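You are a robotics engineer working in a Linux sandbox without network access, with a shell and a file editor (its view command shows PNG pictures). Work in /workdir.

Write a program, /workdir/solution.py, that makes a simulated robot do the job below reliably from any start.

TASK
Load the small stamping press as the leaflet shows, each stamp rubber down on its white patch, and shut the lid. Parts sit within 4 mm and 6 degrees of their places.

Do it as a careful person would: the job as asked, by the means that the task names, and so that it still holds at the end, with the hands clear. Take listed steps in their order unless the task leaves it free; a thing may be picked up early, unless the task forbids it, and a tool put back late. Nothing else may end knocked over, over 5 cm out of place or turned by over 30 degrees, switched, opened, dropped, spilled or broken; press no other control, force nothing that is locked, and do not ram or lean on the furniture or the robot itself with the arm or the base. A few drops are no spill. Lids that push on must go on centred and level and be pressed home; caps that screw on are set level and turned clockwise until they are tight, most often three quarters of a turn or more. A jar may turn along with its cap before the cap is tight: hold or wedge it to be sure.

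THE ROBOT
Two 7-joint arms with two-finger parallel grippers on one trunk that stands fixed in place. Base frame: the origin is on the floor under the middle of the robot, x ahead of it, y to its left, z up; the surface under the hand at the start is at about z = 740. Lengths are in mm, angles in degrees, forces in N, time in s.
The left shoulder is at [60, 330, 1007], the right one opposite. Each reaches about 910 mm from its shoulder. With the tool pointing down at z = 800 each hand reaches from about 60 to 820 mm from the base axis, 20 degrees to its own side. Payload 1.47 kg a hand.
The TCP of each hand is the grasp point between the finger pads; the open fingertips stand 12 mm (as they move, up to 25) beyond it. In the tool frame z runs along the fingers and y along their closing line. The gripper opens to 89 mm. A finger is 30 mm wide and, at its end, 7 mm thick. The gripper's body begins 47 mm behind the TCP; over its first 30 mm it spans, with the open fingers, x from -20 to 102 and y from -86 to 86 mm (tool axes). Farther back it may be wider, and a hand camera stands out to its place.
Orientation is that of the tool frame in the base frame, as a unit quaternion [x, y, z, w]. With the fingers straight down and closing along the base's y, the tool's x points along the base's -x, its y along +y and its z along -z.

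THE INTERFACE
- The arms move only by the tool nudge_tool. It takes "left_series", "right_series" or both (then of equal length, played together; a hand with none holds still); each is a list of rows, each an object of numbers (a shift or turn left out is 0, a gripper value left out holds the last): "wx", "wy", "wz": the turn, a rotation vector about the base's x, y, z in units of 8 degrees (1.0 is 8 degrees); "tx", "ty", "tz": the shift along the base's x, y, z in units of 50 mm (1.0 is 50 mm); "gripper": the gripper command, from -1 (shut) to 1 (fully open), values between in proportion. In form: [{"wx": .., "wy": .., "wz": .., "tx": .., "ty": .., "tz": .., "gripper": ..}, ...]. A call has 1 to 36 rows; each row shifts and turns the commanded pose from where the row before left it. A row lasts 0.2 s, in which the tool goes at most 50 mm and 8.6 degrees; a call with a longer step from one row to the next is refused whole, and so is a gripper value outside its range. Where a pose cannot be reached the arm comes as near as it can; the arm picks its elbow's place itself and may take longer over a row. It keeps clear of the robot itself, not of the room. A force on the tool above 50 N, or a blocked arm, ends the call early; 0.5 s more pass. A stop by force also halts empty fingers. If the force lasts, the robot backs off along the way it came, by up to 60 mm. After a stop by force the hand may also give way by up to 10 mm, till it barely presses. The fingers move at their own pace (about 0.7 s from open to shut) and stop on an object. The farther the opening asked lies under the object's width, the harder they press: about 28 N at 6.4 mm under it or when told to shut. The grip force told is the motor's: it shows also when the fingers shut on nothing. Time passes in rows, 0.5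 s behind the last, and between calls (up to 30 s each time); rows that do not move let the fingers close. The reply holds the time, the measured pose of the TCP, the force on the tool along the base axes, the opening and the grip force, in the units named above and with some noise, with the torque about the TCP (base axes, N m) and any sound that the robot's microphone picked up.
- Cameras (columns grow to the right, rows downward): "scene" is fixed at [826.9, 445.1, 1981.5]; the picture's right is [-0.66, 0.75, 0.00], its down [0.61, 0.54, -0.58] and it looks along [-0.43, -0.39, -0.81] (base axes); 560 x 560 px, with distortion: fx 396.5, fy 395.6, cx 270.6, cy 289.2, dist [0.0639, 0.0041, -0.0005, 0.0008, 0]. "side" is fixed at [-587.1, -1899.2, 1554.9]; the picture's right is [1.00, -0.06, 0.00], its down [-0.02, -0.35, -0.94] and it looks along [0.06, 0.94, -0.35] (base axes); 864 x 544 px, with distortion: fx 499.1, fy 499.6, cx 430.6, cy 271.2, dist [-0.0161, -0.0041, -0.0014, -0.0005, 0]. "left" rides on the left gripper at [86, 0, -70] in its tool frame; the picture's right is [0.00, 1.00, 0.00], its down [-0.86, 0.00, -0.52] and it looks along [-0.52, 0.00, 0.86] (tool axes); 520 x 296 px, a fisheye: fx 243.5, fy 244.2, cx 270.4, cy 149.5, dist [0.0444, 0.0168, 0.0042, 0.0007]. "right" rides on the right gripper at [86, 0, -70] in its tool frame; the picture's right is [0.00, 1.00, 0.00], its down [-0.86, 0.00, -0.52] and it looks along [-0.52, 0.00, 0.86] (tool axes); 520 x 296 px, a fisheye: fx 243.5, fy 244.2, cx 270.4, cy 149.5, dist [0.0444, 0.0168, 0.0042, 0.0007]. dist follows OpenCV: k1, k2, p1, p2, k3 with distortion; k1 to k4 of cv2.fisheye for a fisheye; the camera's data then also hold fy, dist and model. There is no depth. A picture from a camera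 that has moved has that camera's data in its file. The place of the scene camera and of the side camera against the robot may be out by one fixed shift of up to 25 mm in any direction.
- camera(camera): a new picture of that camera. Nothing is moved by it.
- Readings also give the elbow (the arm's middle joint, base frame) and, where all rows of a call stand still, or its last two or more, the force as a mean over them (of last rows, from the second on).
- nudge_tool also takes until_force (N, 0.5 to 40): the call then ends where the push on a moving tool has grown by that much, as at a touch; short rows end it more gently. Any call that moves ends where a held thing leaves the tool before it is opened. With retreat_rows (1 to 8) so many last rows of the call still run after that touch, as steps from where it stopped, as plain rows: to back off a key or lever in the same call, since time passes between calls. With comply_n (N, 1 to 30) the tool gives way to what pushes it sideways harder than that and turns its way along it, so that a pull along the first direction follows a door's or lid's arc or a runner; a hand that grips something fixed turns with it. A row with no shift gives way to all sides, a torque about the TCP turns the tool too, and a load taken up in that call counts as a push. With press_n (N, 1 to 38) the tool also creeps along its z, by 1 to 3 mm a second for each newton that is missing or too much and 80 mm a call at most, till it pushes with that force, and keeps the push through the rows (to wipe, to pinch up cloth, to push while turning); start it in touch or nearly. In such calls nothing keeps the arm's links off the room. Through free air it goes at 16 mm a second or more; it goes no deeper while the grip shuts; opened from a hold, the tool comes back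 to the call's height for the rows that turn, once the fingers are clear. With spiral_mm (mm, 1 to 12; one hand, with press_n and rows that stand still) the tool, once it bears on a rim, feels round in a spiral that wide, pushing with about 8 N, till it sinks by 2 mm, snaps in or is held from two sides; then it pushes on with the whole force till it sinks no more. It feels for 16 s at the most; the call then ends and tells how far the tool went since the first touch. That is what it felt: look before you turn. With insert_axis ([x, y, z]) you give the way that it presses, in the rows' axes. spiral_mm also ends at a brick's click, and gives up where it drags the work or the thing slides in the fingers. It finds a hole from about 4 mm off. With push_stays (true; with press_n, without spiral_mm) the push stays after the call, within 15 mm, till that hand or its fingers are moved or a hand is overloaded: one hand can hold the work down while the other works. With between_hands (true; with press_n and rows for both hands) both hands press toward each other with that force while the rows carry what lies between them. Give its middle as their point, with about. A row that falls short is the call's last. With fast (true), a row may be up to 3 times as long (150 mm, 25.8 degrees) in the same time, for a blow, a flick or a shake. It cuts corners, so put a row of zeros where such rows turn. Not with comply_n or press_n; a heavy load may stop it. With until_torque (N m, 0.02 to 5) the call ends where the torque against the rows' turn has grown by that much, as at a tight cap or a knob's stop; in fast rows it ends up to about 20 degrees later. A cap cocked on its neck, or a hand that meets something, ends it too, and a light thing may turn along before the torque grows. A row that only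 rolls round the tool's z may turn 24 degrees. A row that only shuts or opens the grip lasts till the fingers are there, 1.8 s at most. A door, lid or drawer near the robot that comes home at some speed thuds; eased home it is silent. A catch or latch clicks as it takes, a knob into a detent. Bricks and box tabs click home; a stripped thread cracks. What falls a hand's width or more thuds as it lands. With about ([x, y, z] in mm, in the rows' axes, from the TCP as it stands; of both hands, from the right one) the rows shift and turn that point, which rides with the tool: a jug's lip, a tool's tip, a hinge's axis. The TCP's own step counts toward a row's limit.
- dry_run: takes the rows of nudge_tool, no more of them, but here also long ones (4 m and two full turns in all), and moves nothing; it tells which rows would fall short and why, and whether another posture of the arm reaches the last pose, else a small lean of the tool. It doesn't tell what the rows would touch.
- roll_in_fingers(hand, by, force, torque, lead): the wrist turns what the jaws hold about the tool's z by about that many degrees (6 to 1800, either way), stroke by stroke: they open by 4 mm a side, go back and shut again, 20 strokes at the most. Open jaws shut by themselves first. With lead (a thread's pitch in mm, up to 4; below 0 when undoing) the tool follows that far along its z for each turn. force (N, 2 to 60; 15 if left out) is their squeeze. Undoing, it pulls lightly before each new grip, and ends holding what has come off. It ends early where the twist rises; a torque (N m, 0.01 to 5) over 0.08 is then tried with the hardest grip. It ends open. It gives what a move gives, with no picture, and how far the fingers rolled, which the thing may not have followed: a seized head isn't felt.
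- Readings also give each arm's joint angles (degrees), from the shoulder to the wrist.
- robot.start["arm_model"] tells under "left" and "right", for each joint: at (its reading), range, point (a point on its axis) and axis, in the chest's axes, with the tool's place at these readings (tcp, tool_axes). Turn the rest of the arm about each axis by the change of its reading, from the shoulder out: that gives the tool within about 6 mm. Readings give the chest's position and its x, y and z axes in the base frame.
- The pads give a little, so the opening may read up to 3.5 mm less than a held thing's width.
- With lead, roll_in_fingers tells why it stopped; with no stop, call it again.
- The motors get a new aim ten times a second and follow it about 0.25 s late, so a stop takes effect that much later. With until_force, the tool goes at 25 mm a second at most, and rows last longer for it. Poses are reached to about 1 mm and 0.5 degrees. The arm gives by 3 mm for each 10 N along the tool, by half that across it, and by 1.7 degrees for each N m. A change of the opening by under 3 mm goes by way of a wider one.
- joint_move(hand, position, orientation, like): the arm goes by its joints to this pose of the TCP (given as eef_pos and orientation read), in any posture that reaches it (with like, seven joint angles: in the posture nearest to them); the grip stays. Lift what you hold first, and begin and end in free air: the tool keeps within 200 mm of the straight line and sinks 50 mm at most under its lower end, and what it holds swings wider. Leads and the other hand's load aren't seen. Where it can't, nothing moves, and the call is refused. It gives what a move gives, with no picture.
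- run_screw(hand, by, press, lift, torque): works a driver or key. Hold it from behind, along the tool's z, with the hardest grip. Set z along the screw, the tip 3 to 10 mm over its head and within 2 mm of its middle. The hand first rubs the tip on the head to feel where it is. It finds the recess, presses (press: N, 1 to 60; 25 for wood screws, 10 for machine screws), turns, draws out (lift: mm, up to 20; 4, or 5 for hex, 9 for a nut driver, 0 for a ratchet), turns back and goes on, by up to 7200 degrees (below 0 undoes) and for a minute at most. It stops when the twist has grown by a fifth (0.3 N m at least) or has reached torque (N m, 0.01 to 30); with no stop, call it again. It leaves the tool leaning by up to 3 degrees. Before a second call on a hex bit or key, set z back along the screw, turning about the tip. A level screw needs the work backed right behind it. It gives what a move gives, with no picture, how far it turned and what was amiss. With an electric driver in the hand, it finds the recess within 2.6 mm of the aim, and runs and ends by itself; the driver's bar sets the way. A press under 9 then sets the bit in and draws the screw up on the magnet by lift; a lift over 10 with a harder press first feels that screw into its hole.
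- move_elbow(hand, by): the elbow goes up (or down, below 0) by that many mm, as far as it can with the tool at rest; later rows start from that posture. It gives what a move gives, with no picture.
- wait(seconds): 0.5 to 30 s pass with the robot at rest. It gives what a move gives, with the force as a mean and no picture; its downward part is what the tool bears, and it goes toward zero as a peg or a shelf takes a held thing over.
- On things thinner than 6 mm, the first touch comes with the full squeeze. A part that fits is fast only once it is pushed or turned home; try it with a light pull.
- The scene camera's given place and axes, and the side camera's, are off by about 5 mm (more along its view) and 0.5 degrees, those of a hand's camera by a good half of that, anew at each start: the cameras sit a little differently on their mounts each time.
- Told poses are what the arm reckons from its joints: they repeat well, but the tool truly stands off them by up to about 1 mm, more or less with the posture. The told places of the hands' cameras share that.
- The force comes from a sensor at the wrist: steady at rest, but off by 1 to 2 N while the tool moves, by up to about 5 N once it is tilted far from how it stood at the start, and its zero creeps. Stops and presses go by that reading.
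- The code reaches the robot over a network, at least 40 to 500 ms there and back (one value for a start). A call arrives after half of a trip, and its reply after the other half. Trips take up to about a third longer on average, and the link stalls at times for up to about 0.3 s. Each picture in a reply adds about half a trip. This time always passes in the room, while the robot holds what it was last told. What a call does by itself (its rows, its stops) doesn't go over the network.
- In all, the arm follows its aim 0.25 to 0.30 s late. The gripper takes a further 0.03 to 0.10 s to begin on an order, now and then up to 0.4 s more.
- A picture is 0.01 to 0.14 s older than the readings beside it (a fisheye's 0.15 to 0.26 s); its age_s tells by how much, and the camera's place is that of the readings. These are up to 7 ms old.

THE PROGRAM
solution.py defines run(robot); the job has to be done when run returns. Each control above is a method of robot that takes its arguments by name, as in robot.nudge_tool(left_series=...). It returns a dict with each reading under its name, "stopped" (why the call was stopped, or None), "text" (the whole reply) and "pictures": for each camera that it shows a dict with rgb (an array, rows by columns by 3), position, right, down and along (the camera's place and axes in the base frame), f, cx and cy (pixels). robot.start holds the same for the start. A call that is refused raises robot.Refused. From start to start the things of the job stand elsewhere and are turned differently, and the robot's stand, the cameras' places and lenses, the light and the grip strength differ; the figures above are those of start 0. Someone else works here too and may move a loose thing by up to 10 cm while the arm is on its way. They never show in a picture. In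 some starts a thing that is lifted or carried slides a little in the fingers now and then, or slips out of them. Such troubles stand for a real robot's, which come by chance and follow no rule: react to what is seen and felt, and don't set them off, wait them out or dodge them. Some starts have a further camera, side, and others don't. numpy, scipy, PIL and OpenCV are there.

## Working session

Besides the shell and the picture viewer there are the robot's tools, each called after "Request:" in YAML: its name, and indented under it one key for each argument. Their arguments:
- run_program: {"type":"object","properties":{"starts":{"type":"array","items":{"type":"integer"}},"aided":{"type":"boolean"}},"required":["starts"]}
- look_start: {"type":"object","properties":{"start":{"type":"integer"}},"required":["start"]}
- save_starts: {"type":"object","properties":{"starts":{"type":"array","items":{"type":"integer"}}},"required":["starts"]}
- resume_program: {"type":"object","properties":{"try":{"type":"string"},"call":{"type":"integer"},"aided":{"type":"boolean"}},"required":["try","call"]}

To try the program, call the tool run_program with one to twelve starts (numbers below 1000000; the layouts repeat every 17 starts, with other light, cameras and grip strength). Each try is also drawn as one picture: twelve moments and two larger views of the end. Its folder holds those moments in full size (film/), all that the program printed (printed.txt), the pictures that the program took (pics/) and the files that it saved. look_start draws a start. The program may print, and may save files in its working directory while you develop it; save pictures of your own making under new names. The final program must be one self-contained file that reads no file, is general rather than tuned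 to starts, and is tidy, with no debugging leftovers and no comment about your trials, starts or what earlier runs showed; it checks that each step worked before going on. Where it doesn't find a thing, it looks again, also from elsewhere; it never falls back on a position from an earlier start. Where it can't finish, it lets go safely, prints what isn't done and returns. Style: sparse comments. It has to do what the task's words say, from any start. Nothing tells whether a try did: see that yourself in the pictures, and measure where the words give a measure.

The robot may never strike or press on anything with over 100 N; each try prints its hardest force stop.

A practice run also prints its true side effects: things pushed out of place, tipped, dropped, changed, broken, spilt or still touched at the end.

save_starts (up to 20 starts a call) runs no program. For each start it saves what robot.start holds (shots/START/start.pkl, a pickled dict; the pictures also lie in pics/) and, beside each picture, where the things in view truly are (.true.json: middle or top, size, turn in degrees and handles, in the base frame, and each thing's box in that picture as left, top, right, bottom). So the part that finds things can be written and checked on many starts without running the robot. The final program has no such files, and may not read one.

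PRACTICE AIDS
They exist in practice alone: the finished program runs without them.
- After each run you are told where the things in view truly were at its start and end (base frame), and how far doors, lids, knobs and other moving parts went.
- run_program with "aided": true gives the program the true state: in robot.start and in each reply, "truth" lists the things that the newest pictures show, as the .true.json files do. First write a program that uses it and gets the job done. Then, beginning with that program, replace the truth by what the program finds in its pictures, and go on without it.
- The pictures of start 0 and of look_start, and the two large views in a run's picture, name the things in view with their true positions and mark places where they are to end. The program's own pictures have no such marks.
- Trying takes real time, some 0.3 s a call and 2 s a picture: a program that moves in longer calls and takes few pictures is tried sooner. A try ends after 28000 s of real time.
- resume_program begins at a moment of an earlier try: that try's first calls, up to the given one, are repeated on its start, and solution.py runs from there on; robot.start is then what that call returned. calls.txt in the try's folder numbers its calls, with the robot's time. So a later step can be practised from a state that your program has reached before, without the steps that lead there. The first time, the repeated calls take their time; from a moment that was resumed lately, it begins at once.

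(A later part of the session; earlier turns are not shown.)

```bash
cd /workdir && ls && cat mk.sh final.sh && wc -l dev/*.py && cat dev/p3.py
```

```text
dev
final.sh
mk.sh
pics
runs
shots
show_truth.py
solution.py
start0
v
cd /workdir; cat dev/p1.py dev/p2a.py dev/p2.py dev/p2c.py dev/p2d.py dev/p2e.py dev/p3*.py "$@" > solution.py; python3 -m pyflakes solution.py 2>/dev/null | head; python3 -c "import ast;ast.parse(open('solution.py').read())"
cd /workdir; cat dev/p1.py dev/p2a.py dev/p2.py dev/p2c.py dev/p2d.py dev/p2e.py dev/p3*.py | grep -v '^ *TRACE(' > solution.py; python3 -c "import ast;ast.parse(open('solution.py').read())"; wc -l solution.py
   115 dev/base.py
    23 dev/e1.py
    32 dev/e2.py
    28 dev/e3.py
    26 dev/e4.py
    51 dev/e5.py
     9 dev/e6.py
    16 dev/e7.py
    24 dev/e8.py
    18 dev/e9.py
     5 dev/ed.py
    18 dev/errs.py
    50 dev/h.py
     7 dev/lay.py
    22 dev/lint.py
     9 dev/off.py
   451 dev/p1.py
   278 dev/p2.py
    43 dev/p2a.py
   211 dev/p2c.py
    59 dev/p2d.py
   139 dev/p2e.py
   400 dev/p3.py
   117 dev/p3b.py
   440 dev/p3c.py
     9 dev/r0.py
    14 dev/r_drag.py
    10 dev/sheet.py
    20 dev/t_bias.py
     9 dev/t_cal.py
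    12 dev/t_close.py
    15 dev/t_drift.py
    13 dev/t_hover.py
    24 dev/t_hover2.py
    29 dev/t_pick.py
    48 dev/t_plan.py
    27 dev/ut.py
    17 dev/x1.py
    21 dev/x2.py
    67 dev/x3.py
    38 dev/x_drop.py
  2964 total


# ---------------------------------------------------------------- the bench and the press

def camera_pose(eye, yaw, pitch):
    """The tool pose whose camera stands at the eye and looks down, toward yaw; pitch turns it further down."""
    R = rot(Z, yaw) @ rot(Y, pitch) @ DOWN
    return Pose(np.asarray(eye, float) - R @ CAMERA_AT, R)


def outward(arm, point, lean):
    """A turn that leans a hand over the point back toward its shoulder."""
    return rot(rot(Z, heading(point - arm.chain.shoulder)) @ Y, -lean)


def overlooks(arm, point, turn, height):
    away = heading(point - arm.chain.shoulder)
    eye = np.r_[point[:2], RIM + height] - rot(Z, away + turn) @ X * 0.3 * height
    return [camera_pose(eye + Z * rise - rot(Z, away) @ X * back, away + turn, 10)
            for rise in (0, 55) for back in (0, 40, 80, 120, 160)]


class Bench:
    """The two arms and what is known of the things around them."""

    def __init__(self, robot):
        state, self.room = dict(robot.start), {}
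        self.left, self.right = (Arm(robot, side, state, self.room) for side in ("left", "right"))
        self.left.other, self.right.other = self.right, self.left
        self.press, self.card, self.lid_angle = None, None, OPEN
        self.overview, self.placed = [], {}

    def arms_for(self, point):
        """The free arms, the handier one first."""
        return sorted((arm for arm in (self.left, self.right) if not arm.busy),
                      key=lambda arm: np.linalg.norm(point - arm.chain.shoulder) + 150 * arm.parked)

    def survey(self):
        views = [self.left.look(), self.right.look()]
        for view in views:
            view.arm.gain = measure_cast(view)
        self.room.update(wall=find_wall(views), leaflet=find_leaflet(views))
        self.room["holder"] = Box(Pose.flat(500, -400, 820), (400, 300, 80))
        try:
            self.left.park()
        except Trouble:
            self.right.park()
        for x, y, yaw in ((600, -170, -90), (600, -370, -90), (600, -600, 90), (580, 150, 90), (560, 400, -90)):
            arm = self.left if y > 0 else self.right
            if arm.reach(*(camera_pose((x - back, y, 1110 - y / 20), yaw, 12) for back in (0, 40, 80))):
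                self.overview.append(arm.look())
        views += self.overview
        self.room["leaflet"] = find_leaflet(views)
        if self.room["leaflet"] is None:
            raise Trouble("the leaflet is not to be seen")
        self.set_press(find_press(views))
        self.calibrate(self.left)
        self.calibrate(self.right)
        self.room["tray"] = find_tray([view for view in views if view.arm is self.left])

    def set_press(self, pose):
        if pose is None:
            raise Trouble("the press is not to be seen")
        before, self.press = self.press, Pose.flat(*pose.p[:2], 0, pose.yaw)
        for part in self.placed.values():
            part.pose = self.press @ before.inv @ part.pose
        self.room["press"] = Box(self.press @ Pose.flat(5, 0, 745), (97, 116, 20))
        self.room["lid"] = self.lid_boxes(self.lid_angle)[0]

    def lid_frame(self, angle):
        return self.press @ Pose(HINGE, rot(Y, angle))

    def lid_boxes(self, angle):
        """The lid's plate and its tab."""
        frame = self.lid_frame(angle)
        return Box(frame @ Pose.flat(-93, 0, 2), (94, 115, 2.5)), Box(frame @ Pose.flat(*TAB), TAB_HALF)

    def calibrate(self, arm):
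        """Finds how the hand's camera sits from pictures of the press taken all round."""
        for _ in range(3):
            views = [arm.look() for turn, height in ((55, 200), (140, 270), (220, 200), (305, 270))
                     if arm.reach(*overlooks(arm, self.press.p, turn, height))]
            pose, arm.mount = find_press(views), np.zeros(6)
            if pose is not None and len(views) > 2:
                pose, share = fit_marks(views, Pose.flat(*pose.p[:2], 0, pose.yaw), press_marks,
                                        (20, 20, 0, 0, 0, 5), (12, 8, 4, 2, 2), calibrate=True)
                self.set_press(pose)
                if share > 0.8:
                    return
        raise Trouble(f"the {arm.side} camera gets no steady view of the press")

    def print_marks(self, view, card, reach):
        """The stamps that are in their places and the white patches that are still free."""
        found = []
        for place in PLACES:
            part = self.placed.get(place)
            if place.kind is not MAGNET:
                where = (self.press @ self.card).inv @ part.pose if part else place.pose
                marks = place.kind.marks if part else place.kind.patch_marks
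                found += [(where @ points, *rest) for points, *rest in marks(view, card @ where, reach)]
        return found

    def all_marks(self, view, press, reach):
        inside = self.print_marks(view, press @ self.card, reach) if self.card else []
        return press_marks(view, press, reach) + [(self.card @ points, *rest) for points, *rest in inside]

    def track_press(self, view):
        """Updates the press's pose and the camera's height from one picture; tells whether it could."""
        for fresh, marks in itertools.product((False, True), (self.all_marks, press_marks)):
            pose = find_press([view]) if fresh else self.press
            if pose is not None:
                pose, share = fit_marks([view], Pose.flat(*pose.p[:2], 0, pose.yaw), marks,
                                        (10, 10, 1.5, 0, 0, 4), (10, 6, 3, 2) if fresh else (6, 3, 2))
                TRACE("track", view.arm, fresh, share, *self.press.gap(pose))
                if share > (0.7 if fresh else 0.45 + 0.05 * self.press.gap(pose)[0]):
                    view.told += -Z * pose.p[2]
                    self.set_press(pose)
                    return True
        return False

    def look_over(self, point, turn, height):
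        for arm in self.arms_for(point):
            if arm.reach(*overlooks(arm, point, turn, height)):
                return arm.look()
        return None

    def press_views(self):
        for turn, height in ((180, 220), (100, 200), (260, 240), (140, 340), (20, 300)):
            view = self.look_over(self.press.p, turn, height)
            if view is not None and self.track_press(view):
                yield view

    def see_press(self):
        for view in self.press_views():
            return view
        raise Trouble("the press is not to be seen")

    def see_card(self):
        """Measures the card in the press by its white patches."""
        self.card = None
        for view in self.press_views():
            for shift in sorted(itertools.product(range(-20, 61, 10), repeat=2), key=np.linalg.norm):
                pose, share = fit_marks([view], self.press @ (CORNERED + vec(*shift, 0)), self.print_marks,
                                        (10, 10, 0, 0, 0, 6), (10, 6, 3, 2))
                if share > 0.7:
                    self.card = self.press.inv @ pose
                    return self.card
        raise Trouble("the card's print is not to be seen in the press")


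# ---------------------------------------------------------------- the sheets

ENTRY, ROLL = vec(20, 14, 0), 6.0


class Sheets:
    def __init__(self, bench):
        self.bench, self.arm, self.room = bench, bench.right, bench.room
        self.standing, self.holder = [PAD, GRID, CARD], Pose.flat(600, -320, SLOT, 90)
        for sheet in self.standing:
            if self.spot([view for view in bench.overview if view.arm is self.arm], sheet):
                break

    def load(self, sheet):
        """A sheet that slips and is not back in its holder is looked for on the press."""
        pose = self.see(sheet)
        if pose is None:
            raise Trouble(f"{sheet.name} is not to be seen in its holder")
        for attempt in range(4):
            box = self.room.pop(sheet)
            try:
                self.lay(sheet, *self.take(sheet, pose))
                break
            except Miss:
                TRACE("miss", self.arm, str(sys.exc_info()[1]))
                if attempt == 3:
                    raise
            self.room[sheet] = box
            pose = self.see(sheet)
            if pose is None:
                del self.room[sheet]
                break
        self.standing.remove(sheet)
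        if sheet is CARD:
            self.corner_card()
        else:
            self.seat(sheet)

    def spot(self, views, sheet):
        """One sheet tells where the holder and the other sheets stand."""
        pose = find_sheet(views, sheet, views[1].camera().p) if len(views) > 2 else None
        if pose is not None:
            front = pose.R[:, 2] * np.sign(pose.R[1, 2])
            self.holder = Pose.flat(*(pose.p - front * sheet.slot)[:2], SLOT, heading(front))
            self.room["holder"] = Box(self.holder + Z * 10, (58, 108, 17))
            for other in self.standing:
                middle = self.holder @ Pose.flat(other.slot, 0, other.half[0])
                self.room[other] = Box(middle, np.add(other.half[::-1], 2))
        return pose

    def see(self, sheet):
        """Looks at the sheet's upper edge from the front, from above and from behind."""
        asides = [(0, 250), (80, 230), (-80, 230), (160, 250), (-160, 250), (0, 210)]
        aside, height = 0, 190
        for _ in range(10):
            top, front = self.holder @ vec(sheet.slot + aside, 0, 2 * sheet.half[0]), self.holder.R[:, 0]
            views = [self.arm.look() for ahead in (0.55, 0.0, -0.45)
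                     if self.arm.reach(*(camera_pose(top + (front * ahead + Z) * (height - back / 4) - X * back,
                                                     heading(-front * sense), 20 - 36 * ahead * sense)
                                         for sense in (1, -1) for back in (0, 40, 80, 120)))]
            pose = self.spot(views, sheet)
            if pose is not None and np.linalg.norm((pose.p - top)[:2]) < 25:
                return pose
            if pose is None and not asides:
                break
            aside, height = asides.pop(0) if pose is None else (0, 190)
        return None

    def leaning(self, sheet, turn, angle, offset, roll=0.0):
        """The sheet with its lowest corner that far from a corner of the well, raised by the angle about its foot."""
        corner = Pose(np.r_[-WELL, sheet.rest] + offset, rot(X, roll) @ rot(Y, -angle))
        return self.bench.press @ Pose.flat(0, 0, 0, turn) @ corner @ Pose.flat(*sheet.half)

    def ladder(self, sheet, turn, lean, grip, offset):
        """Tool poses that let the sheet's upper edge down on the lower one of the opened fingers."""
        first = self.leaning(sheet, turn, lean, offset)
        up, across = first.R[:, 0], first.R[:, 2]
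        above = (sheet.rest + 2 if sheet is CARD else RIM + 2 if turn else LID_TOP + 1) + 7 * cos(lean) + 8 * sin(lean)
        last = np.degrees(np.arcsin((above - sheet.rest) / (2 * sheet.half[0])))
        poses = []
        for share in np.linspace(0, 1, 6):
            angle = lean - 10 + share * (last - lean + 10)
            edge = self.leaning(sheet, turn, angle, offset) @ (sheet.half * vec(1, 0, -1))
            poses.append(Pose(edge + up * (tip_reach(50) - 24 + 16 * share) + across * 25, (first @ grip).R))
        away = poses[-1] + unit(up * (1, 1, 0)) * 16
        return poses + [away, away + Z * 40]

    def plan(self, sheet, pose):
        options = []
        rise = max([2 * other.half[0] for other in self.standing if other is not sheet] + [45]) + 20
        for sense in (1, -1):
            grip = Pose(X * (sheet.half[0] + tip_reach(0) - 26), np.c_[sense * Y, -sense * Z, -X])
            take = [pose @ grip + Z * 45, pose @ grip, pose @ grip + Z * rise]
            taking = self.arm.plan(take, 24)
            for turn, lean in itertools.product((0,) if sheet is CARD else (0, 180), (50, 60, 70, 78)):
                lay = [self.leaning(sheet, turn, lean, ENTRY + Z * 60, ROLL) @ grip,
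                       self.leaning(sheet, turn, lean, 0) @ grip]
                laying = taking and self.arm.plan(lay + self.ladder(sheet, turn, lean, grip, 0), 50)
                if laying:
                    cost = taking[0] + laying[0] + turn / 60 + (lean - 50) / 10
                    options.append((cost, grip, take, taking[1], turn, lean, laying[1]))
        if not options:
            raise Trouble(f"{sheet.name} cannot be brought to the press")
        return min(options, key=lambda option: option[0])[1:]

    def take(self, sheet, pose):
        """Draws the sheet out of its holder and brings it over the press."""
        arm = self.arm
        grip, (above, on, out), take_q, turn, lean, lay_q = self.plan(sheet, pose)
        arm.grip(24)
        arm.travel(above, take_q)
        arm.trim(above)
        stop = arm.follow(on, speed=25, guard=3)
        if not stop:
            arm.trim(on)
            arm.grip(0)
        TRACE("pinch", arm, stop)
        if stop or arm.opening < sheet.half[2] or arm.follow(on + Z * 30, speed=25, guard=10):
            arm.grip(24)
            arm.follow(above + Z * 20, speed=25)
            raise Miss(f"the fingers got no hold of {sheet.name}")
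        arm.follow(out, speed=100)
        arm.loaded = arm.opening > sheet.half[2]
        TRACE("out", arm)
        if arm.loaded:
            load = [np.r_[grip.inv @ (vec(x, y, 0) * sheet.half), 10]
                    for x in np.linspace(-1, 1, 5) for y in np.linspace(-1, 1, 7)]
            arm.travel(self.leaning(sheet, turn, lean, ENTRY + Z * 60, ROLL) @ grip, lay_q, load)
            self.bench.track_press(arm.look())
            TRACE("hover", arm)
        self.hold_check(sheet)
        return grip, turn, lean

    def hold_check(self, sheet):
        if self.arm.opening <= sheet.half[2]:
            self.arm.loaded = False
            self.arm.let_go()
            raise Miss(f"{sheet.name} slipped from the fingers")

    def lay(self, sheet, grip, turn, lean):
        """Feels for the well's side, floor and end with the sheet's foot, then lets it down."""
        def tool(shift=0.0, roll=0.0):
            return self.leaning(sheet, turn, lean, offset + Z * shift, roll) @ grip

        arm, well = self.arm, self.bench.press.R @ rot(Z, turn)
        offset = ENTRY + Z * (RIM - 7 - sheet.rest)
        arm.follow(tool(28, ROLL), speed=60)
        arm.trim(tool(28, ROLL))
        self.hold_check(sheet)
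        calm = arm.force
        if arm.follow(tool(0, ROLL), speed=8, guard=2):
            grip += X * (arm.pose.p[2] - tool(-offset[2], ROLL).p[2]) / sin(lean)
            TRACE("slid", arm, grip.p)
            arm.follow(tool(0, ROLL), speed=10)
        self.hold_check(sheet)
        side = arm.touch(well @ -Y * 2 * ENTRY[1], speed=3, force=1.5)
        TRACE("side", arm, side)
        offset[1] -= 0 if side is None else side - 1.2
        arm.follow(tool(), speed=8, guard=4)
        for _ in range(3):
            pushed = (arm.force - calm) @ well[:, 1]
            TRACE("pushed", arm, pushed)
            if abs(pushed) > 1:
                offset[1] += 0.7 * np.sign(pushed)
                arm.follow(tool(), speed=10)
        depth = arm.touch(-Z * (offset[2] + 10), speed=4, force=3)
        self.hold_check(sheet)
        TRACE("floor", arm, depth and depth - offset[2])
        if depth is None:
            raise Trouble(f"{sheet.name} did not come down in the well")
        offset[2] -= depth - 1.5
        arm.follow(tool(), speed=10)
        run = arm.touch(well @ -X * 23, speed=3, force=1.5)
        offset -= (23 if run is None else run - 0.5, 0, 1)
        arm.follow(tool(), speed=10)
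        arm.grip(50)
        arm.loaded = False
        *rungs, away, up = self.ladder(sheet, turn, lean, grip, offset * (0, 1, 0))
        if not arm.follow(*rungs, speed=25, guard=4):
            arm.touch(well @ -X * (2 + 2 * sheet.half[2]), speed=3, force=1.5)
            TRACE("ladder", arm, run)
            arm.follow(away, up, speed=25, guard=4)
        TRACE("ladder", arm)
        arm.let_go()

    def rest_finger(self, point, height, opening=0):
        """Sets the fingertips down on a point of the press. Returns the arm and the height that it felt."""
        point = self.bench.press @ vec(*point[:2], height)
        for lean, arm, turn in itertools.product((0, 20, 35, 50), self.bench.arms_for(point), (180, 0)):
            R = outward(arm, point, lean) @ rot(Z, heading(point - arm.chain.shoulder) + turn) @ DOWN
            tool = Pose(point - R @ lowest_corner(R, opening), R)
            plan = arm.plan([tool + Z * 40, tool], opening)
            if plan and plan[0] < 3:
                arm.grip(opening)
                arm.travel(tool + Z * 40, plan[1])
                if not arm.follow(tool + Z * 12, speed=20, guard=2):
                    arm.touch(-Z * 18, speed=5)
                return arm, height + arm.pose.p[2] - tool.p[2]
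        raise Trouble("the well is out of reach")

    def feel(self, point, height):
        arm, felt = self.rest_finger(point, height)
        arm.follow(arm.aim + Z * 40)
        TRACE("feel", arm, point, felt - height)
        return felt - height

    def slide(self, point, height, shift, turn=0.0, opening=0):
        """Draws what lies on the press along under the fingertips."""
        arm, _ = self.rest_finger(point, height, opening)
        tip, R = lowest_corner(arm.aim.R, opening), rot(Z, turn) @ arm.aim.R
        arm.wipe(Pose(arm.aim @ tip + self.bench.press.R @ shift - R @ tip, R), 4.5)
        TRACE("slide", arm, shift, arm.force)
        arm.follow(arm.aim + Z * 40)

    def square_up(self, sheet):
        """Draws a sheet that lies on the rim over the well. Tells whether it saw one."""
        views = [self.bench.look_over(self.bench.press.p, turn, 250) for turn in (180, 100, 260)]
        pose = find_fallen([view for view in views if view], sheet, self.bench.press)
        TRACE("fallen", self.arm, pose and (pose.p, pose.yaw, pose.R[2]))
        if pose is not None:
            point = pose.p * (0.5, 0.5, 1)
            self.slide(point, point[2] + sheet.half[2], (pose.inv @ point - point) * (1, 1, 0), -pose.yaw, 50)
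        return pose is not None

    def seat(self, sheet):
        top = sheet.rest + 2 * sheet.half[2]
        for _ in range(8):
            view = self.bench.see_press()
            dark, seen = view.sample(self.bench.press @ plane((0, 0), WELL - 15, 4, top), 1 - lit_grey(view))
            proud = self.feel(vec(0, 0), top)
            if proud < -2.5 or (sheet is GRID and dark[seen].mean() > 0.5):
                raise Trouble(f"{sheet.name} is not in the well")
            if proud < 2.5:
                return
            if proud < 0.7 * (RIM - sheet.rest) or not self.square_up(sheet):
                high = max((X, -X, Y, -Y), key=lambda side: self.feel(side[:2] * (WELL - 25), top))
                self.slide(high[:2] * (WELL - 25), top, -20 * high)
        raise Trouble(f"{sheet.name} does not lie flat in the well")

    def corner_card(self, within=1.2):
        """A card that lies askew or on the rim is first straightened in the middle of the well."""
        for attempt in range(6):
            card = self.bench.see_card()
            distance, turn = card.gap(CORNERED)
            TRACE("card", self.arm, card.p, card.yaw)
            if distance < within + 0.25 * attempt and abs(turn) < 1 + 0.1 * attempt:
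                return
            stuck = not self.bench.placed and (abs(turn) > 2 or (card.p - CORNERED.p).min() < -2.5)
            self.slide(card.p, CARD_TOP, (0 if stuck else CORNERED.p - (1.5, 1.5, 0)) - card.p, turn, 50)
        raise Trouble("the card does not stay in the corner")
```

```bash
cd /workdir && cat dev/p1.py dev/x_drop.py dev/x3.py
```

```text
"""Loads the small stamping press as its leaflet shows and shuts the lid.

Lengths are in mm and angles in degrees. The press frame has its origin in the middle of the well,
x toward the hinge and the red dot at (-x, -y); heights are always those of the base frame.
"""
import itertools
from contextlib import contextmanager, suppress
from dataclasses import dataclass
from functools import cache, cached_property

import cv2
import numpy as np
from scipy import ndimage
from scipy.optimize import least_squares
from scipy.spatial import ConvexHull
from scipy.spatial.transform import Rotation

X, Y, Z = np.eye(3)
DOWN = np.diag([-1.0, 1.0, -1.0])
TABLE = 740.0
CAMERA_AT, WRIST = np.array([86.0, 0.0, -70.0]), np.array([0.0, 0.0, -247.0])


class Trouble(Exception):
    """A step that could not be carried out."""


class Miss(Trouble):
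    """A try that failed and may be repeated after a new look."""


# ---------------------------------------------------------------- geometry

def vec(*values):
    return np.array(values, float)


def unit(v):
    return np.asarray(v, float) / np.linalg.norm(v)


def rot(axis, degrees):
    return cv2.Rodrigues(np.asarray(axis, float) * np.radians(degrees))[0]


def turn_of(R):
    return np.degrees(Rotation.from_matrix(R).as_rotvec())


def wrap(angle, period=360.0):
    return (angle + period / 2) % period - period / 2


def heading(v):
    return float(np.degrees(np.arctan2(v[1], v[0])))


def cos(degrees):
    return np.cos(np.radians(degrees))


def sin(degrees):
    return np.sin(np.radians(degrees))


@dataclass
class Pose:
    p: np.ndarray
    R: np.ndarray

    @staticmethod
    def flat(x, y, z=0.0, yaw=0.0):
        return Pose(vec(x, y, z), rot(Z, yaw))

    def __matmul__(self, other):
        if isinstance(other, Pose):
            return Pose(self.p + self.R @ other.p, self.R @ other.R)
        return np.asarray(other, float) @ self.R.T + self.p

    def __add__(self, shift):
        return Pose(self.p + shift, self.R)

    @property
    def inv(self):
        return Pose(-self.R.T @ self.p, self.R.T)

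    @property
    def yaw(self):
        return heading(self.R[:, 0])

    def toward(self, other, share):
        turn = turn_of(other.R @ self.R.T)
        return Pose(self.p + share * (other.p - self.p), rot(turn, share) @ self.R)

    def gap(self, other):
        """Horizontal distance and turn about the vertical from here to the other pose."""
        return float(np.linalg.norm((other.p - self.p)[:2])), float(wrap(other.yaw - self.yaw))


@dataclass
class Box:
    pose: Pose
    half: tuple

    def distance(self, points):
        d = np.abs(self.pose.inv @ points) - self.half
        return np.linalg.norm(np.maximum(d, 0), axis=-1) + np.minimum(d.max(-1), 0)

    def corners(self):
        return self.pose @ (np.array(list(itertools.product((-1, 1), repeat=3))) * self.half)

    @cached_property
    def top(self):
        return self.corners()[:, 2].max()


# ---------------------------------------------------------------- the arms

def tip_reach(opening):
    """How far the fingertips stand beyond the TCP."""
    return float(np.sqrt(55.0 ** 2 - (opening / 2 - 8.5) ** 2) - 29.5)


def hand_spheres(opening):
    knuckle = [(0, s * (44 + 0.38 * opening), -42 - 0.25 * opening, 10) for s in (-1, 1)]
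    return np.array(knuckle + [(0, -25, -72, 30), (0, 25, -72, 30), (0, -14, -120, 38), (0, 14, -120, 38),
                               (-42, 0, -100, 24), (0, 0, -175, 46), (0, 0, -235, 50), (88, 0, -82, 22)], float)


def finger_spheres(opening):
    return np.array([(x, s * (opening / 2 + 5), z, 9) for x in (-8, 8) for s in (-1, 1)
                     for z in (-12, tip_reach(opening) - 8)], float)


def rows_between(a, b, count):
    step = np.r_[(b.p - a.p) / 50, turn_of(b.R @ a.R.T) / 8] / count
    return [dict(zip(("tx", "ty", "tz", "wx", "wy", "wz"), step.tolist()))] * count


def emptied(reply):
    """Whether the call was stopped because something left the fingers, which may be told a call late."""
    return "left the tool" in (reply["stopped"] or "")


class Chain:
    """Kinematics of one arm."""

    def __init__(self, model, chest):
        self.at = np.array(model["at"])
        self.range = np.array(model["range"])
        self.points = chest @ np.array(model["point"])
        self.axes = np.array([unit(chest.R @ a) for a in model["axis"]])
        self.tool = chest @ Pose(np.array(model["tcp"]),
                                 Rotation.from_matrix(np.array(model["tool_axes"]).T).as_matrix())
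        self.shoulder = self.points[0]

    def forward(self, q):
        R, t, points, axes = np.eye(3), np.zeros(3), np.empty((7, 3)), np.empty((7, 3))
        for i, turn in enumerate(self.axes * np.radians(q - self.at)[:, None]):
            points[i], axes[i] = R @ self.points[i] + t, R @ self.axes[i]
            R = R @ cv2.Rodrigues(turn)[0]
            t = points[i] - R @ self.points[i]
        return Pose(t, R) @ self.tool, points, axes

    def inverse(self, goal, q, fixed=None):
        q = np.array(q, float)
        for _ in range(30):
            tool, points, axes = self.forward(q)
            error = np.r_[(goal.p - tool.p) / 300, cv2.Rodrigues(goal.R @ tool.R.T)[0].ravel()]
            if np.abs(error).max() < 2e-3:
                return q
            J = np.r_[np.cross(axes, tool.p - points).T / 300, axes.T]
            if fixed is not None:
                J[:, fixed] = 0
            error *= min(1.0, 0.5 / np.linalg.norm(error))
            q += np.degrees(J.T @ np.linalg.solve(J @ J.T + 2e-3 * np.eye(6), error))
        return None

    def postures(self, goal):
        """Joint angles that reach the goal, the elbow highest first."""
        wrist = goal @ WRIST - self.shoulder
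        if np.linalg.norm(wrist) > 725:
            return
        sense = np.sign(self.axes[0, 2])
        q = vec(sense * heading(wrist), np.linalg.norm(wrist) / 7 - 58, 0, 195 - np.linalg.norm(wrist) / 5, 0, 70, 0)
        tool, _, axes = self.forward(q)
        q[6] = turn_of(goal.R @ tool.R.T) @ axes[6]
        middle = self.inverse(goal, q, fixed=2)
        last = {s: q if middle is None else middle for s in (-1, 0, 1)}
        for swivel in (0, 20, -20, 40, -40, 60, -60, 80, -80):
            seed = last[np.sign(swivel)].copy()
            seed[0] -= (swivel - seed[2]) * cos(seed[1])
            seed[2] = swivel
            found = self.inverse(goal, seed, fixed=2)
            if found is not None:
                last[np.sign(swivel)] = found
                yield np.r_[found[:6], wrap(found[6])]

    def slack(self, q):
        """Degrees to the nearest joint limit or to the stretched elbow."""
        return float(min((q - self.range[:, 0]).min(), (self.range[:, 1] - q).min(), q[3] - 32))

    def spheres(self, q, hand):
        tool, points, _ = self.forward(q)
        upper = [np.r_[points[0] + s * (points[3] - points[0]), 72] for s in (0.3, 0.65, 1.0)]
        fore = [np.r_[points[3] + s * (points[5] - points[3]), 62] for s in (0.25, 0.5, 0.75, 1.0)]
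        return np.r_[upper, fore, np.c_[tool @ hand[:, :3], hand[:, 3]]]


class Arm:
    def __init__(self, robot, side, state, room):
        self.robot, self.side, self.state, self.room = robot, side, state, room
        chest = Pose(np.array(state["chest position"]), np.array(state["chest axes"]).T)
        self.chain = Chain(state["arm_model"][side], chest)
        self.aim = self.pose
        self.mount, self.gain = np.zeros(6), np.ones(3)
        self.other = None
        self.settled, self.parked, self.busy, self.loaded = True, False, False, False
        self.rest = Pose(vec(260, 390 if side == "left" else -390, 1080), rot(Z, 180) @ DOWN)
        self.rest_q = next(self.chain.postures(self.rest))

    def _read(self, name):
        return np.array(self.state[f"{self.side}_{name}"], float)

    @property
    def pose(self):
        return Pose(self._read("eef_pos"), Rotation.from_quat(self._read("orientation")).as_matrix())

    @property
    def q(self):
        return self._read("joint angles")

    @property
    def force(self):
        return self._read("ft_force")

    @property
    def opening(self):
        return float(self._read("opening"))

    def _call(self, control, **arguments):
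        reply = getattr(self.robot, control)(**arguments)
        self.state.update(reply)
        return reply

    # planning

    def body(self, q=None):
        return self.chain.spheres(self.q if q is None else q, hand_spheres(self.opening))

    def room_for(self, q, hand, beside):
        """Least distance of the arm from the room and from the spheres beside it."""
        own = self.chain.spheres(q, hand)
        apart = np.linalg.norm(own[:, None, :3] - beside[:, :3], axis=2) - own[:, 3:] - beside[:, 3]
        return min([apart.min() - 10, (own[:, 2] - own[:, 3]).min() - TABLE]
                   + [(box.distance(own[:, :3]) - own[:, 3]).min() for box in self.room.values() if box])

    def plan(self, poses, opening, beside=None):
        """The best first posture for following the poses, as (cost, first joint angles, last ones), or None."""
        if max(np.linalg.norm(pose @ WRIST - self.chain.shoulder) for pose in poses) > 725:
            return None
        if beside is None:
            beside = self.other.body(None if self.other.busy else self.other.rest_q)
        path = [poses[0]]
        for a, b in zip(poses, poses[1:]):
            n = int(max(np.linalg.norm(b.p - a.p) / 80, np.linalg.norm(turn_of(b.R @ a.R.T)) / 40)) + 1
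            path += [a.toward(b, (i + 1) / n) for i in range(n)]
        hand, best = hand_spheres(opening), None
        for box in filter(None, self.room.values()):
            spheres = np.r_[hand, finger_spheres(opening) - (0, 0, 0, 5)] if box.top > TABLE + 40 else hand
            if (box.distance(np.array([pose @ spheres[:, :3] for pose in path])) - spheres[:, 3]).min() < 5:
                return None
        for first in self.chain.postures(poses[0]):
            q, slack, room = first, 90.0, 90.0
            for pose in path:
                q = self.chain.inverse(pose, q)
                if q is None:
                    break
                slack, room = min(slack, self.chain.slack(q)), min(room, self.room_for(q, hand, beside))
                if slack < 4 or room < 5:
                    break
            else:
                cost = abs(first[2]) / 40 + max(0, 22 - slack) / 5 + max(0, 25 - room) / 10
                if best is None or cost < best[0]:
                    best = cost, first, q
            if best is not None and best[0] <= abs(first[2]) / 40 + 0.5:
                break
        return best

    def _way_is_free(self, way, hand):
        def lowest(q):
            spheres = self.chain.spheres(q, hand)
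            return (spheres[:, 2] - spheres[:, 3]).min()

        beside, ends = self.other.body(), (way[0], way[-1])
        least = min([15] + [self.room_for(q, hand, beside) - 2 for q in ends])
        for a, b in zip(way, way[1:]):
            floor = min(TABLE + 45, lowest(a) - 2, lowest(b) - 2)
            for share in np.linspace(0, 1, int(np.abs(b - a).max() / 6) + 3)[1:]:
                q = a + share * (b - a)
                if lowest(q) < floor or self.room_for(q, hand, beside) < least:
                    return False
        return True

    def _raised(self, q, rise):
        tool = self.chain.forward(q)[0]
        out = (tool.p - self.chain.shoulder) * (1, 1, 0)
        raised = self.chain.inverse(tool + (Z * rise - unit(out) * 0.6 * rise * (np.linalg.norm(out) > 480)), q)
        return raised if raised is not None and self.chain.slack(raised) > 1 else None

    def _ways(self, q):
        """Lists of postures to pass through on the way to q, the simplest first."""
        for rises in sorted(itertools.product((0, 50, 120, 200), repeat=2), key=sum):
            vias = [self._raised(end, rise) for end, rise in zip((self.q, q), rises) if rise]
            if all(via is not None for via in vias):
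                yield vias
        lifts = [via for via in (self._raised(end, 50) for end in (self.q, q)) if via is not None]
        noise = np.random.default_rng(0)
        for i in range(120):
            via = self.q + noise.uniform(0.2, 0.8) * (q - self.q) + noise.normal(0, 10 + i / 4, 7)
            if self.chain.slack(via) > 8:
                yield [via]
                yield lifts[:1] + [via] + lifts[1:]

    # moving

    def travel(self, goal, q, load=()):
        """Goes through free air to the goal, in the posture q. The load is given as spheres in the tool frame."""
        if goal is not self.rest and not self.other.busy:
            self.other.park()
        hand = np.vstack([hand_spheres(self.opening), finger_spheres(self.opening), *load])
        for vias in self._ways(q):
            if self._way_is_free([self.q] + vias + [q], hand):
                try:
                    for via in vias:
                        self._joint_move(self.chain.forward(via)[0], via)
                    self._joint_move(goal, q)
                    return
                except self.robot.Refused:
                    continue
        raise Trouble(f"the {self.side} arm finds no free way")

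    def park(self):
        if not self.parked:
            self.travel(self.rest, self.rest_q)
            self.parked = True

    def _joint_move(self, goal, q):
        for _ in range(2):
            reply = self._call("joint_move", hand=self.side, position=goal.p.tolist(),
                               orientation=Rotation.from_matrix(goal.R).as_quat().tolist(), like=q.tolist())
            if not emptied(reply):
                break
        self.aim, self.settled, self.parked = self.pose if reply["stopped"] else goal, False, False
        if reply["stopped"]:
            raise Trouble(f"the {self.side} arm was stopped on its way: {reply['stopped']}")

    def reach(self, *choices):
        """Goes to the first of the poses that can be reached and opens the fingers out of the camera's way."""
        for goal in choices:
            plan = self.plan([goal], 89)
            if plan is not None:
                self.travel(goal, plan[1])
                if self.opening < 85:
                    self.grip(89)
                return True
        return False

    def follow(self, *poses, speed=150.0, guard=None):
        """Moves the tool straight through the poses. Returns why it was stopped, or None."""
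        rows = []
        for a, b in zip((self.aim,) + poses, poses):
            count = max(np.linalg.norm(b.p - a.p) / (0.2 * speed), np.linalg.norm(turn_of(b.R @ a.R.T)) / 8)
            rows += rows_between(a, b, int(count) + 1)
        extra = {} if guard is None else {"until_force": guard}
        self.settled = self.parked = False
        for i in range(0, len(rows), 36):
            reply = self._call("nudge_tool", **{f"{self.side}_series": rows[i:i + 36]}, **extra)
            if reply["stopped"]:
                self.aim = self.pose
                if emptied(reply) and not self.loaded and len(poses) == 1:
                    return self.follow(*poses, speed=speed, guard=guard)
                return reply["stopped"]
        self.aim = poses[-1] if np.linalg.norm(poses[-1].p - self.pose.p) < 4 else self.pose
        return None

    def wipe(self, goal, force):
        """Keeps pressing down with that force on the way to the goal."""
        rows = rows_between(self.aim, self.aim, 8) + rows_between(self.aim, goal, 24) + rows_between(goal, goal, 4)
        self._call("nudge_tool", **{f"{self.side}_series": rows}, press_n=force, insert_axis=[0, 0, -1])
        self.aim = self.pose

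    def trim(self, goal, within=0.5):
        """Takes out what the last move left over."""
        for _ in range(3):
            now = self.pose
            turn = goal.R @ now.R.T
            if np.linalg.norm(goal.p - now.p) < within and np.linalg.norm(turn_of(turn)) < 0.3:
                break
            self.follow(Pose(self.aim.p + 0.8 * (goal.p - now.p), rot(turn_of(turn), 0.8) @ self.aim.R), speed=30)
            self.aim = goal

    def touch(self, shift, speed=6.0, force=2.0):
        """Feels its way along the shift. Returns how far it got before a touch, or None."""
        start = self.aim
        return (self.pose.p - start.p) @ unit(shift) if self.follow(start + shift, speed=speed, guard=force) else None

    def grip(self, opening):
        self._call("nudge_tool", **{f"{self.side}_series": [{"gripper": float(np.clip(opening / 44.5 - 1, -1, 1))}]})
        return self.opening

    def let_go(self):
        """Sets down whatever is held and rises."""
        if self.loaded:
            self.touch(Z * (TABLE - self.aim.p[2]), speed=25, force=3)
            self.grip(self.opening + 8)
        self.loaded = self.busy = False
        if self.aim.p[2] < TABLE + 150:
            self.follow(self.aim + Z * 60, speed=25, guard=8)

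    def look(self):
        if not self.settled:
            self._call("wait", seconds=0.5)
            self.settled = True
        picture = self._call("camera", camera=self.side)["pictures"][self.side]
        return View(picture, self, self.pose, self.opening)


# ---------------------------------------------------------------- pictures

class View:
    """One picture of a hand camera, placed with the arm's measured camera mount."""

    def __init__(self, picture, arm, tool, opening):
        self.rgb = np.ascontiguousarray(picture["rgb"]).astype(np.float32)
        self.arm, self.tool, self.opening = arm, tool, opening
        axes = np.array([picture["right"], picture["down"], picture["along"]], float).T
        self.told = Pose(tool @ CAMERA_AT, Rotation.from_matrix(axes).as_matrix())
        self.focal = vec(picture["f"], picture.get("fy", picture["f"]))
        self.centre = vec(picture["cx"], picture["cy"])
        self.dist = np.array(picture["dist"], float)

    def camera(self, mount=None):
        mount = self.arm.mount if mount is None else mount
        return self.told @ Pose(mount[:3], rot(mount[3:], 1))

    def project(self, points, mount=None):
        q = self.camera(mount).inv @ points
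        r = np.hypot(q[..., 0], q[..., 1]) + 1e-9
        t = np.minimum(np.arctan2(r, q[..., 2]), 1.5)
        return q[..., :2] * (t * np.polyval(np.r_[self.dist[::-1], 1], t * t) / r)[..., None] * self.focal + self.centre

# practice only: lets each sheet go at a random share of its carry
_travel=Arm.travel; RNG=[None]; NOW=[None]; DONE=set()
def travel(self,goal,q,load=()):
    if not len(load) or NOW[0] in DONE or NOW[0] not in (CARD,): return _travel(self,goal,q,load)
    DONE.add(NOW[0]); way=[self.q]; jm=self._joint_move
    self._joint_move=lambda g,qq: way.append(qq)
    self.other.park(); _travel(self,goal,q,load); del self._joint_move
    if SHARE[0]>0.7:
        _travel(self,goal,q,load); r=RNG[0]; self.follow(Pose(goal.p+r.uniform(-25,25,3)*(1,1,0)+Z*r.uniform(0,40),rot(Z,r.uniform(-12,12))@goal.R)); way=way[:1]
    L=np.cumsum([0]+[np.abs(b-a).max()+15 for a,b in zip(way,way[1:])]); s=RNG[0].uniform(*SHARE)
    for i in range(1,len(way)):
        f=min(1,(s*L[-1]-L[i-1])/(L[i]-L[i-1])); qq=way[i-1]+f*(way[i]-way[i-1]); jm(self.chain.forward(qq)[0],qq)
        if f<1: break
    self.grip(9); self._call('wait',seconds=1.0); self.grip(0); say('DROP',NOW[0].name,round(s,2),B[0].press.inv@self.pose.p)
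Arm.travel=travel
def true_sheet(b,sheet,T=None):
    n={PAD:'foam',GRID:'grid',CARD:'lilac'}[sheet]; t=[t for t in T or b.left.state['truth'] if n in t['name'] and 'size' in t]
    if not t: return None
    t=t[0]; p=b.press.inv@Pose.flat(*t['centre'],t['yaw']); return f"{p.p} y{wrap(p.yaw):.0f} t{t['tilt']}"
_ff=find_fallen
def find_fallen(views,sheet,press):
    say('   true',true_sheet(B[0],sheet)); return _ff(views,sheet,press)
SHARE=(0.8,1.05)
_see=Sheets.see
def see(self,sheet):
    if sheet in DONE:
        n={PAD:'foam',GRID:'grid',CARD:'lilac'}[sheet]; t=[t for t in self.arm.robot.camera(camera='scene')['truth'] if n in t['name'] and 'size' in t]
        if not t or abs(t[0]['tilt']-90)>3: return None
    return _see(self,sheet)
Sheets.see=see
def _run(robot):
    b=Bench(robot); TRACE('start',b); b.survey(); s=Sheets(b); RNG[0]=np.random.default_rng(int(abs(b.left.chain.at).sum()*10+b.press.p[0]*100))
    for sheet in (PAD,GRID,CARD):
        NOW[0]=sheet
        try: s.load(sheet); say('OK',sheet.name)
        except (Trouble,robot.Refused) as e:
            say('TROUBLE',e); b.right.let_go(); break


import pickle, traceback, sys
OUT=open('trace.txt','w')
def say(*a): print(*a,file=OUT,flush=True)
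LOG=[]; WATCH=['']; B=[None]; SEEN={}; EV=[]
_look=Arm.look
def look(self):
    v=_look(self); b=B[0]
    LOG.append(dict(tag=traceback.extract_stack(limit=3)[1].name,t=self.state['t'],side=self.side,pic=self.state['pictures'][self.side],tool=(v.tool.p,v.tool.R),opening=v.opening,truth=self.state.get('truth'),extra=(self.mount.copy(),self.gain.copy()),press=b.press and (b.press.p,b.press.R),card=b.card and (b.card.p,b.card.R)))
    return v
Arm.look=look
_call=Arm._call
def call(self,control,**a):
    try: r=_call(self,control,**a)
    except self.robot.Refused as e:
        say('REFUSED',control,str(e)[:150]); raise
    for w in ('heard','leant'):
        for l in r['text'].split('\n'):
            if w in l: say(f"{self.state['t']:.0f} NOTE",control,l[:100])
    if r['stopped'] and 'until_force' not in a: say(f"{self.state['t']:.0f} STOP",control,r['stopped'][:120])
    return r
Arm._call=call
np.set_printoptions(suppress=True,precision=1,linewidth=200)
def fmt(x):
    if isinstance(x,(float,np.floating)): return f'{x:.2f}' if abs(x)<1 else f'{x:.1f}'
    if isinstance(x,str): return x[:50]
    if isinstance(x,tuple): return ' '.join(fmt(y) for y in x)
    return str(x)
def TRACE(tag,arm,*a):
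    if tag=='start': B[0]=arm; return
    st=B[0].left.state; out=''
    if arm: out=f" {arm.side[0]} o{arm.opening}"
    if tag in ('pinch','out','hover','side','floor','ladder','card','slide','held','put','lost','sits','swing') and st.get('truth'):
        pr=[t for t in st['truth'] if 'stamping press' in t['name']]
        P=Pose.flat(*pr[0]['centre'][:2],0,pr[0]['yaw'])@Pose.flat(-3.5,0) if pr else B[0].press
        for t in st['truth']:
            if 'size' not in t: continue
            key=(t['name'],tuple(t['centre']))
            if key not in SEEN and len(SEEN) and 'board' not in t['name']:
                if tag in('held','hover','out','pinch','put') and arm and 'press' not in t['name']: out+=f" |{t['name'][:6]} hand{arm.pose.inv@vec(*t['centre'])} y{wrap(t['yaw']-arm.pose.yaw,180):.0f} t{t['tilt']}"
                else: out+=f" |{t['name'][:6]} {P.inv@vec(*t['centre'])} y{wrap(t['yaw']-P.yaw):.0f} t{t['tilt']}"
        for t in st['truth']: SEEN[(t['name'],tuple(t['centre']))]=1
    if tag in ('miss','lost','slid'): EV.append(f"{st['t']:.0f}{tag}")
    say(f"{st['t']:.0f} {tag}",*[fmt(x) for x in a],out)
_run=run
def judge(robot):
    T={}
    for e in LOG[-1:]+[dict(truth=robot.camera(camera='scene').get('truth'))]:
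        T={}
        for t in e['truth'] or []: 'size' in t and T.setdefault((t['name'],tuple(t['centre'])),t)
        lid=[t['now'] for t in e['truth'] or [] if 'now' in t]
    T=list(T.values()); pr=[t for t in T if 'stamping press' in t['name']]
    if not pr: return ''
    P=Pose.flat(*pr[0]['centre'][:2],0,B[0].press.yaw)@Pose.flat(-3.5,0); out=[]
    for n,goal,sym,tl in [('foam',Pose.flat(0,0,746),180,None),('grid',Pose.flat(0,0,749),180,0),('lilac',CORNERED+Z*750,360,0)]+[('teal' if pl.kind is MAGNET else pl.kind.name.split()[1],CORNERED@pl.pose@Pose.flat(0,1.53*(pl.kind is STAR),0,180),180 if pl.kind is MAGNET else 360,0 if pl.kind is MAGNET else 180) for pl in PLACES]:
        g=P@goal; c=[t for t in T if n in t['name']]
        if not c: out.append(n[:2]+'?'); continue
        t=min(c,key=lambda t:np.linalg.norm(g.p-t['centre'])); d=np.linalg.norm(g.p-t['centre']); a=wrap(t['yaw']-g.yaw,sym)
        out.append(f"{n[:2]}{d:.1f}"+(f"/y{a:.0f}" if abs(a)>2 else '')+(f"/t{t['tilt']}" if tl is not None and abs(t['tilt']-tl)>1 else ''))
    return ' '.join(out)+f' lid{lid}'
def run(robot):
    try: _run(robot)
    finally:
        pickle.dump(dict(log=LOG,truth=robot.start.get('truth') or []),open('log.pkl','wb'))
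        b=B[0]; r=judge(robot) if robot.start.get('truth') and b.press else ''
        print(r,' '.join(EV[:12])); say('END',r)
```

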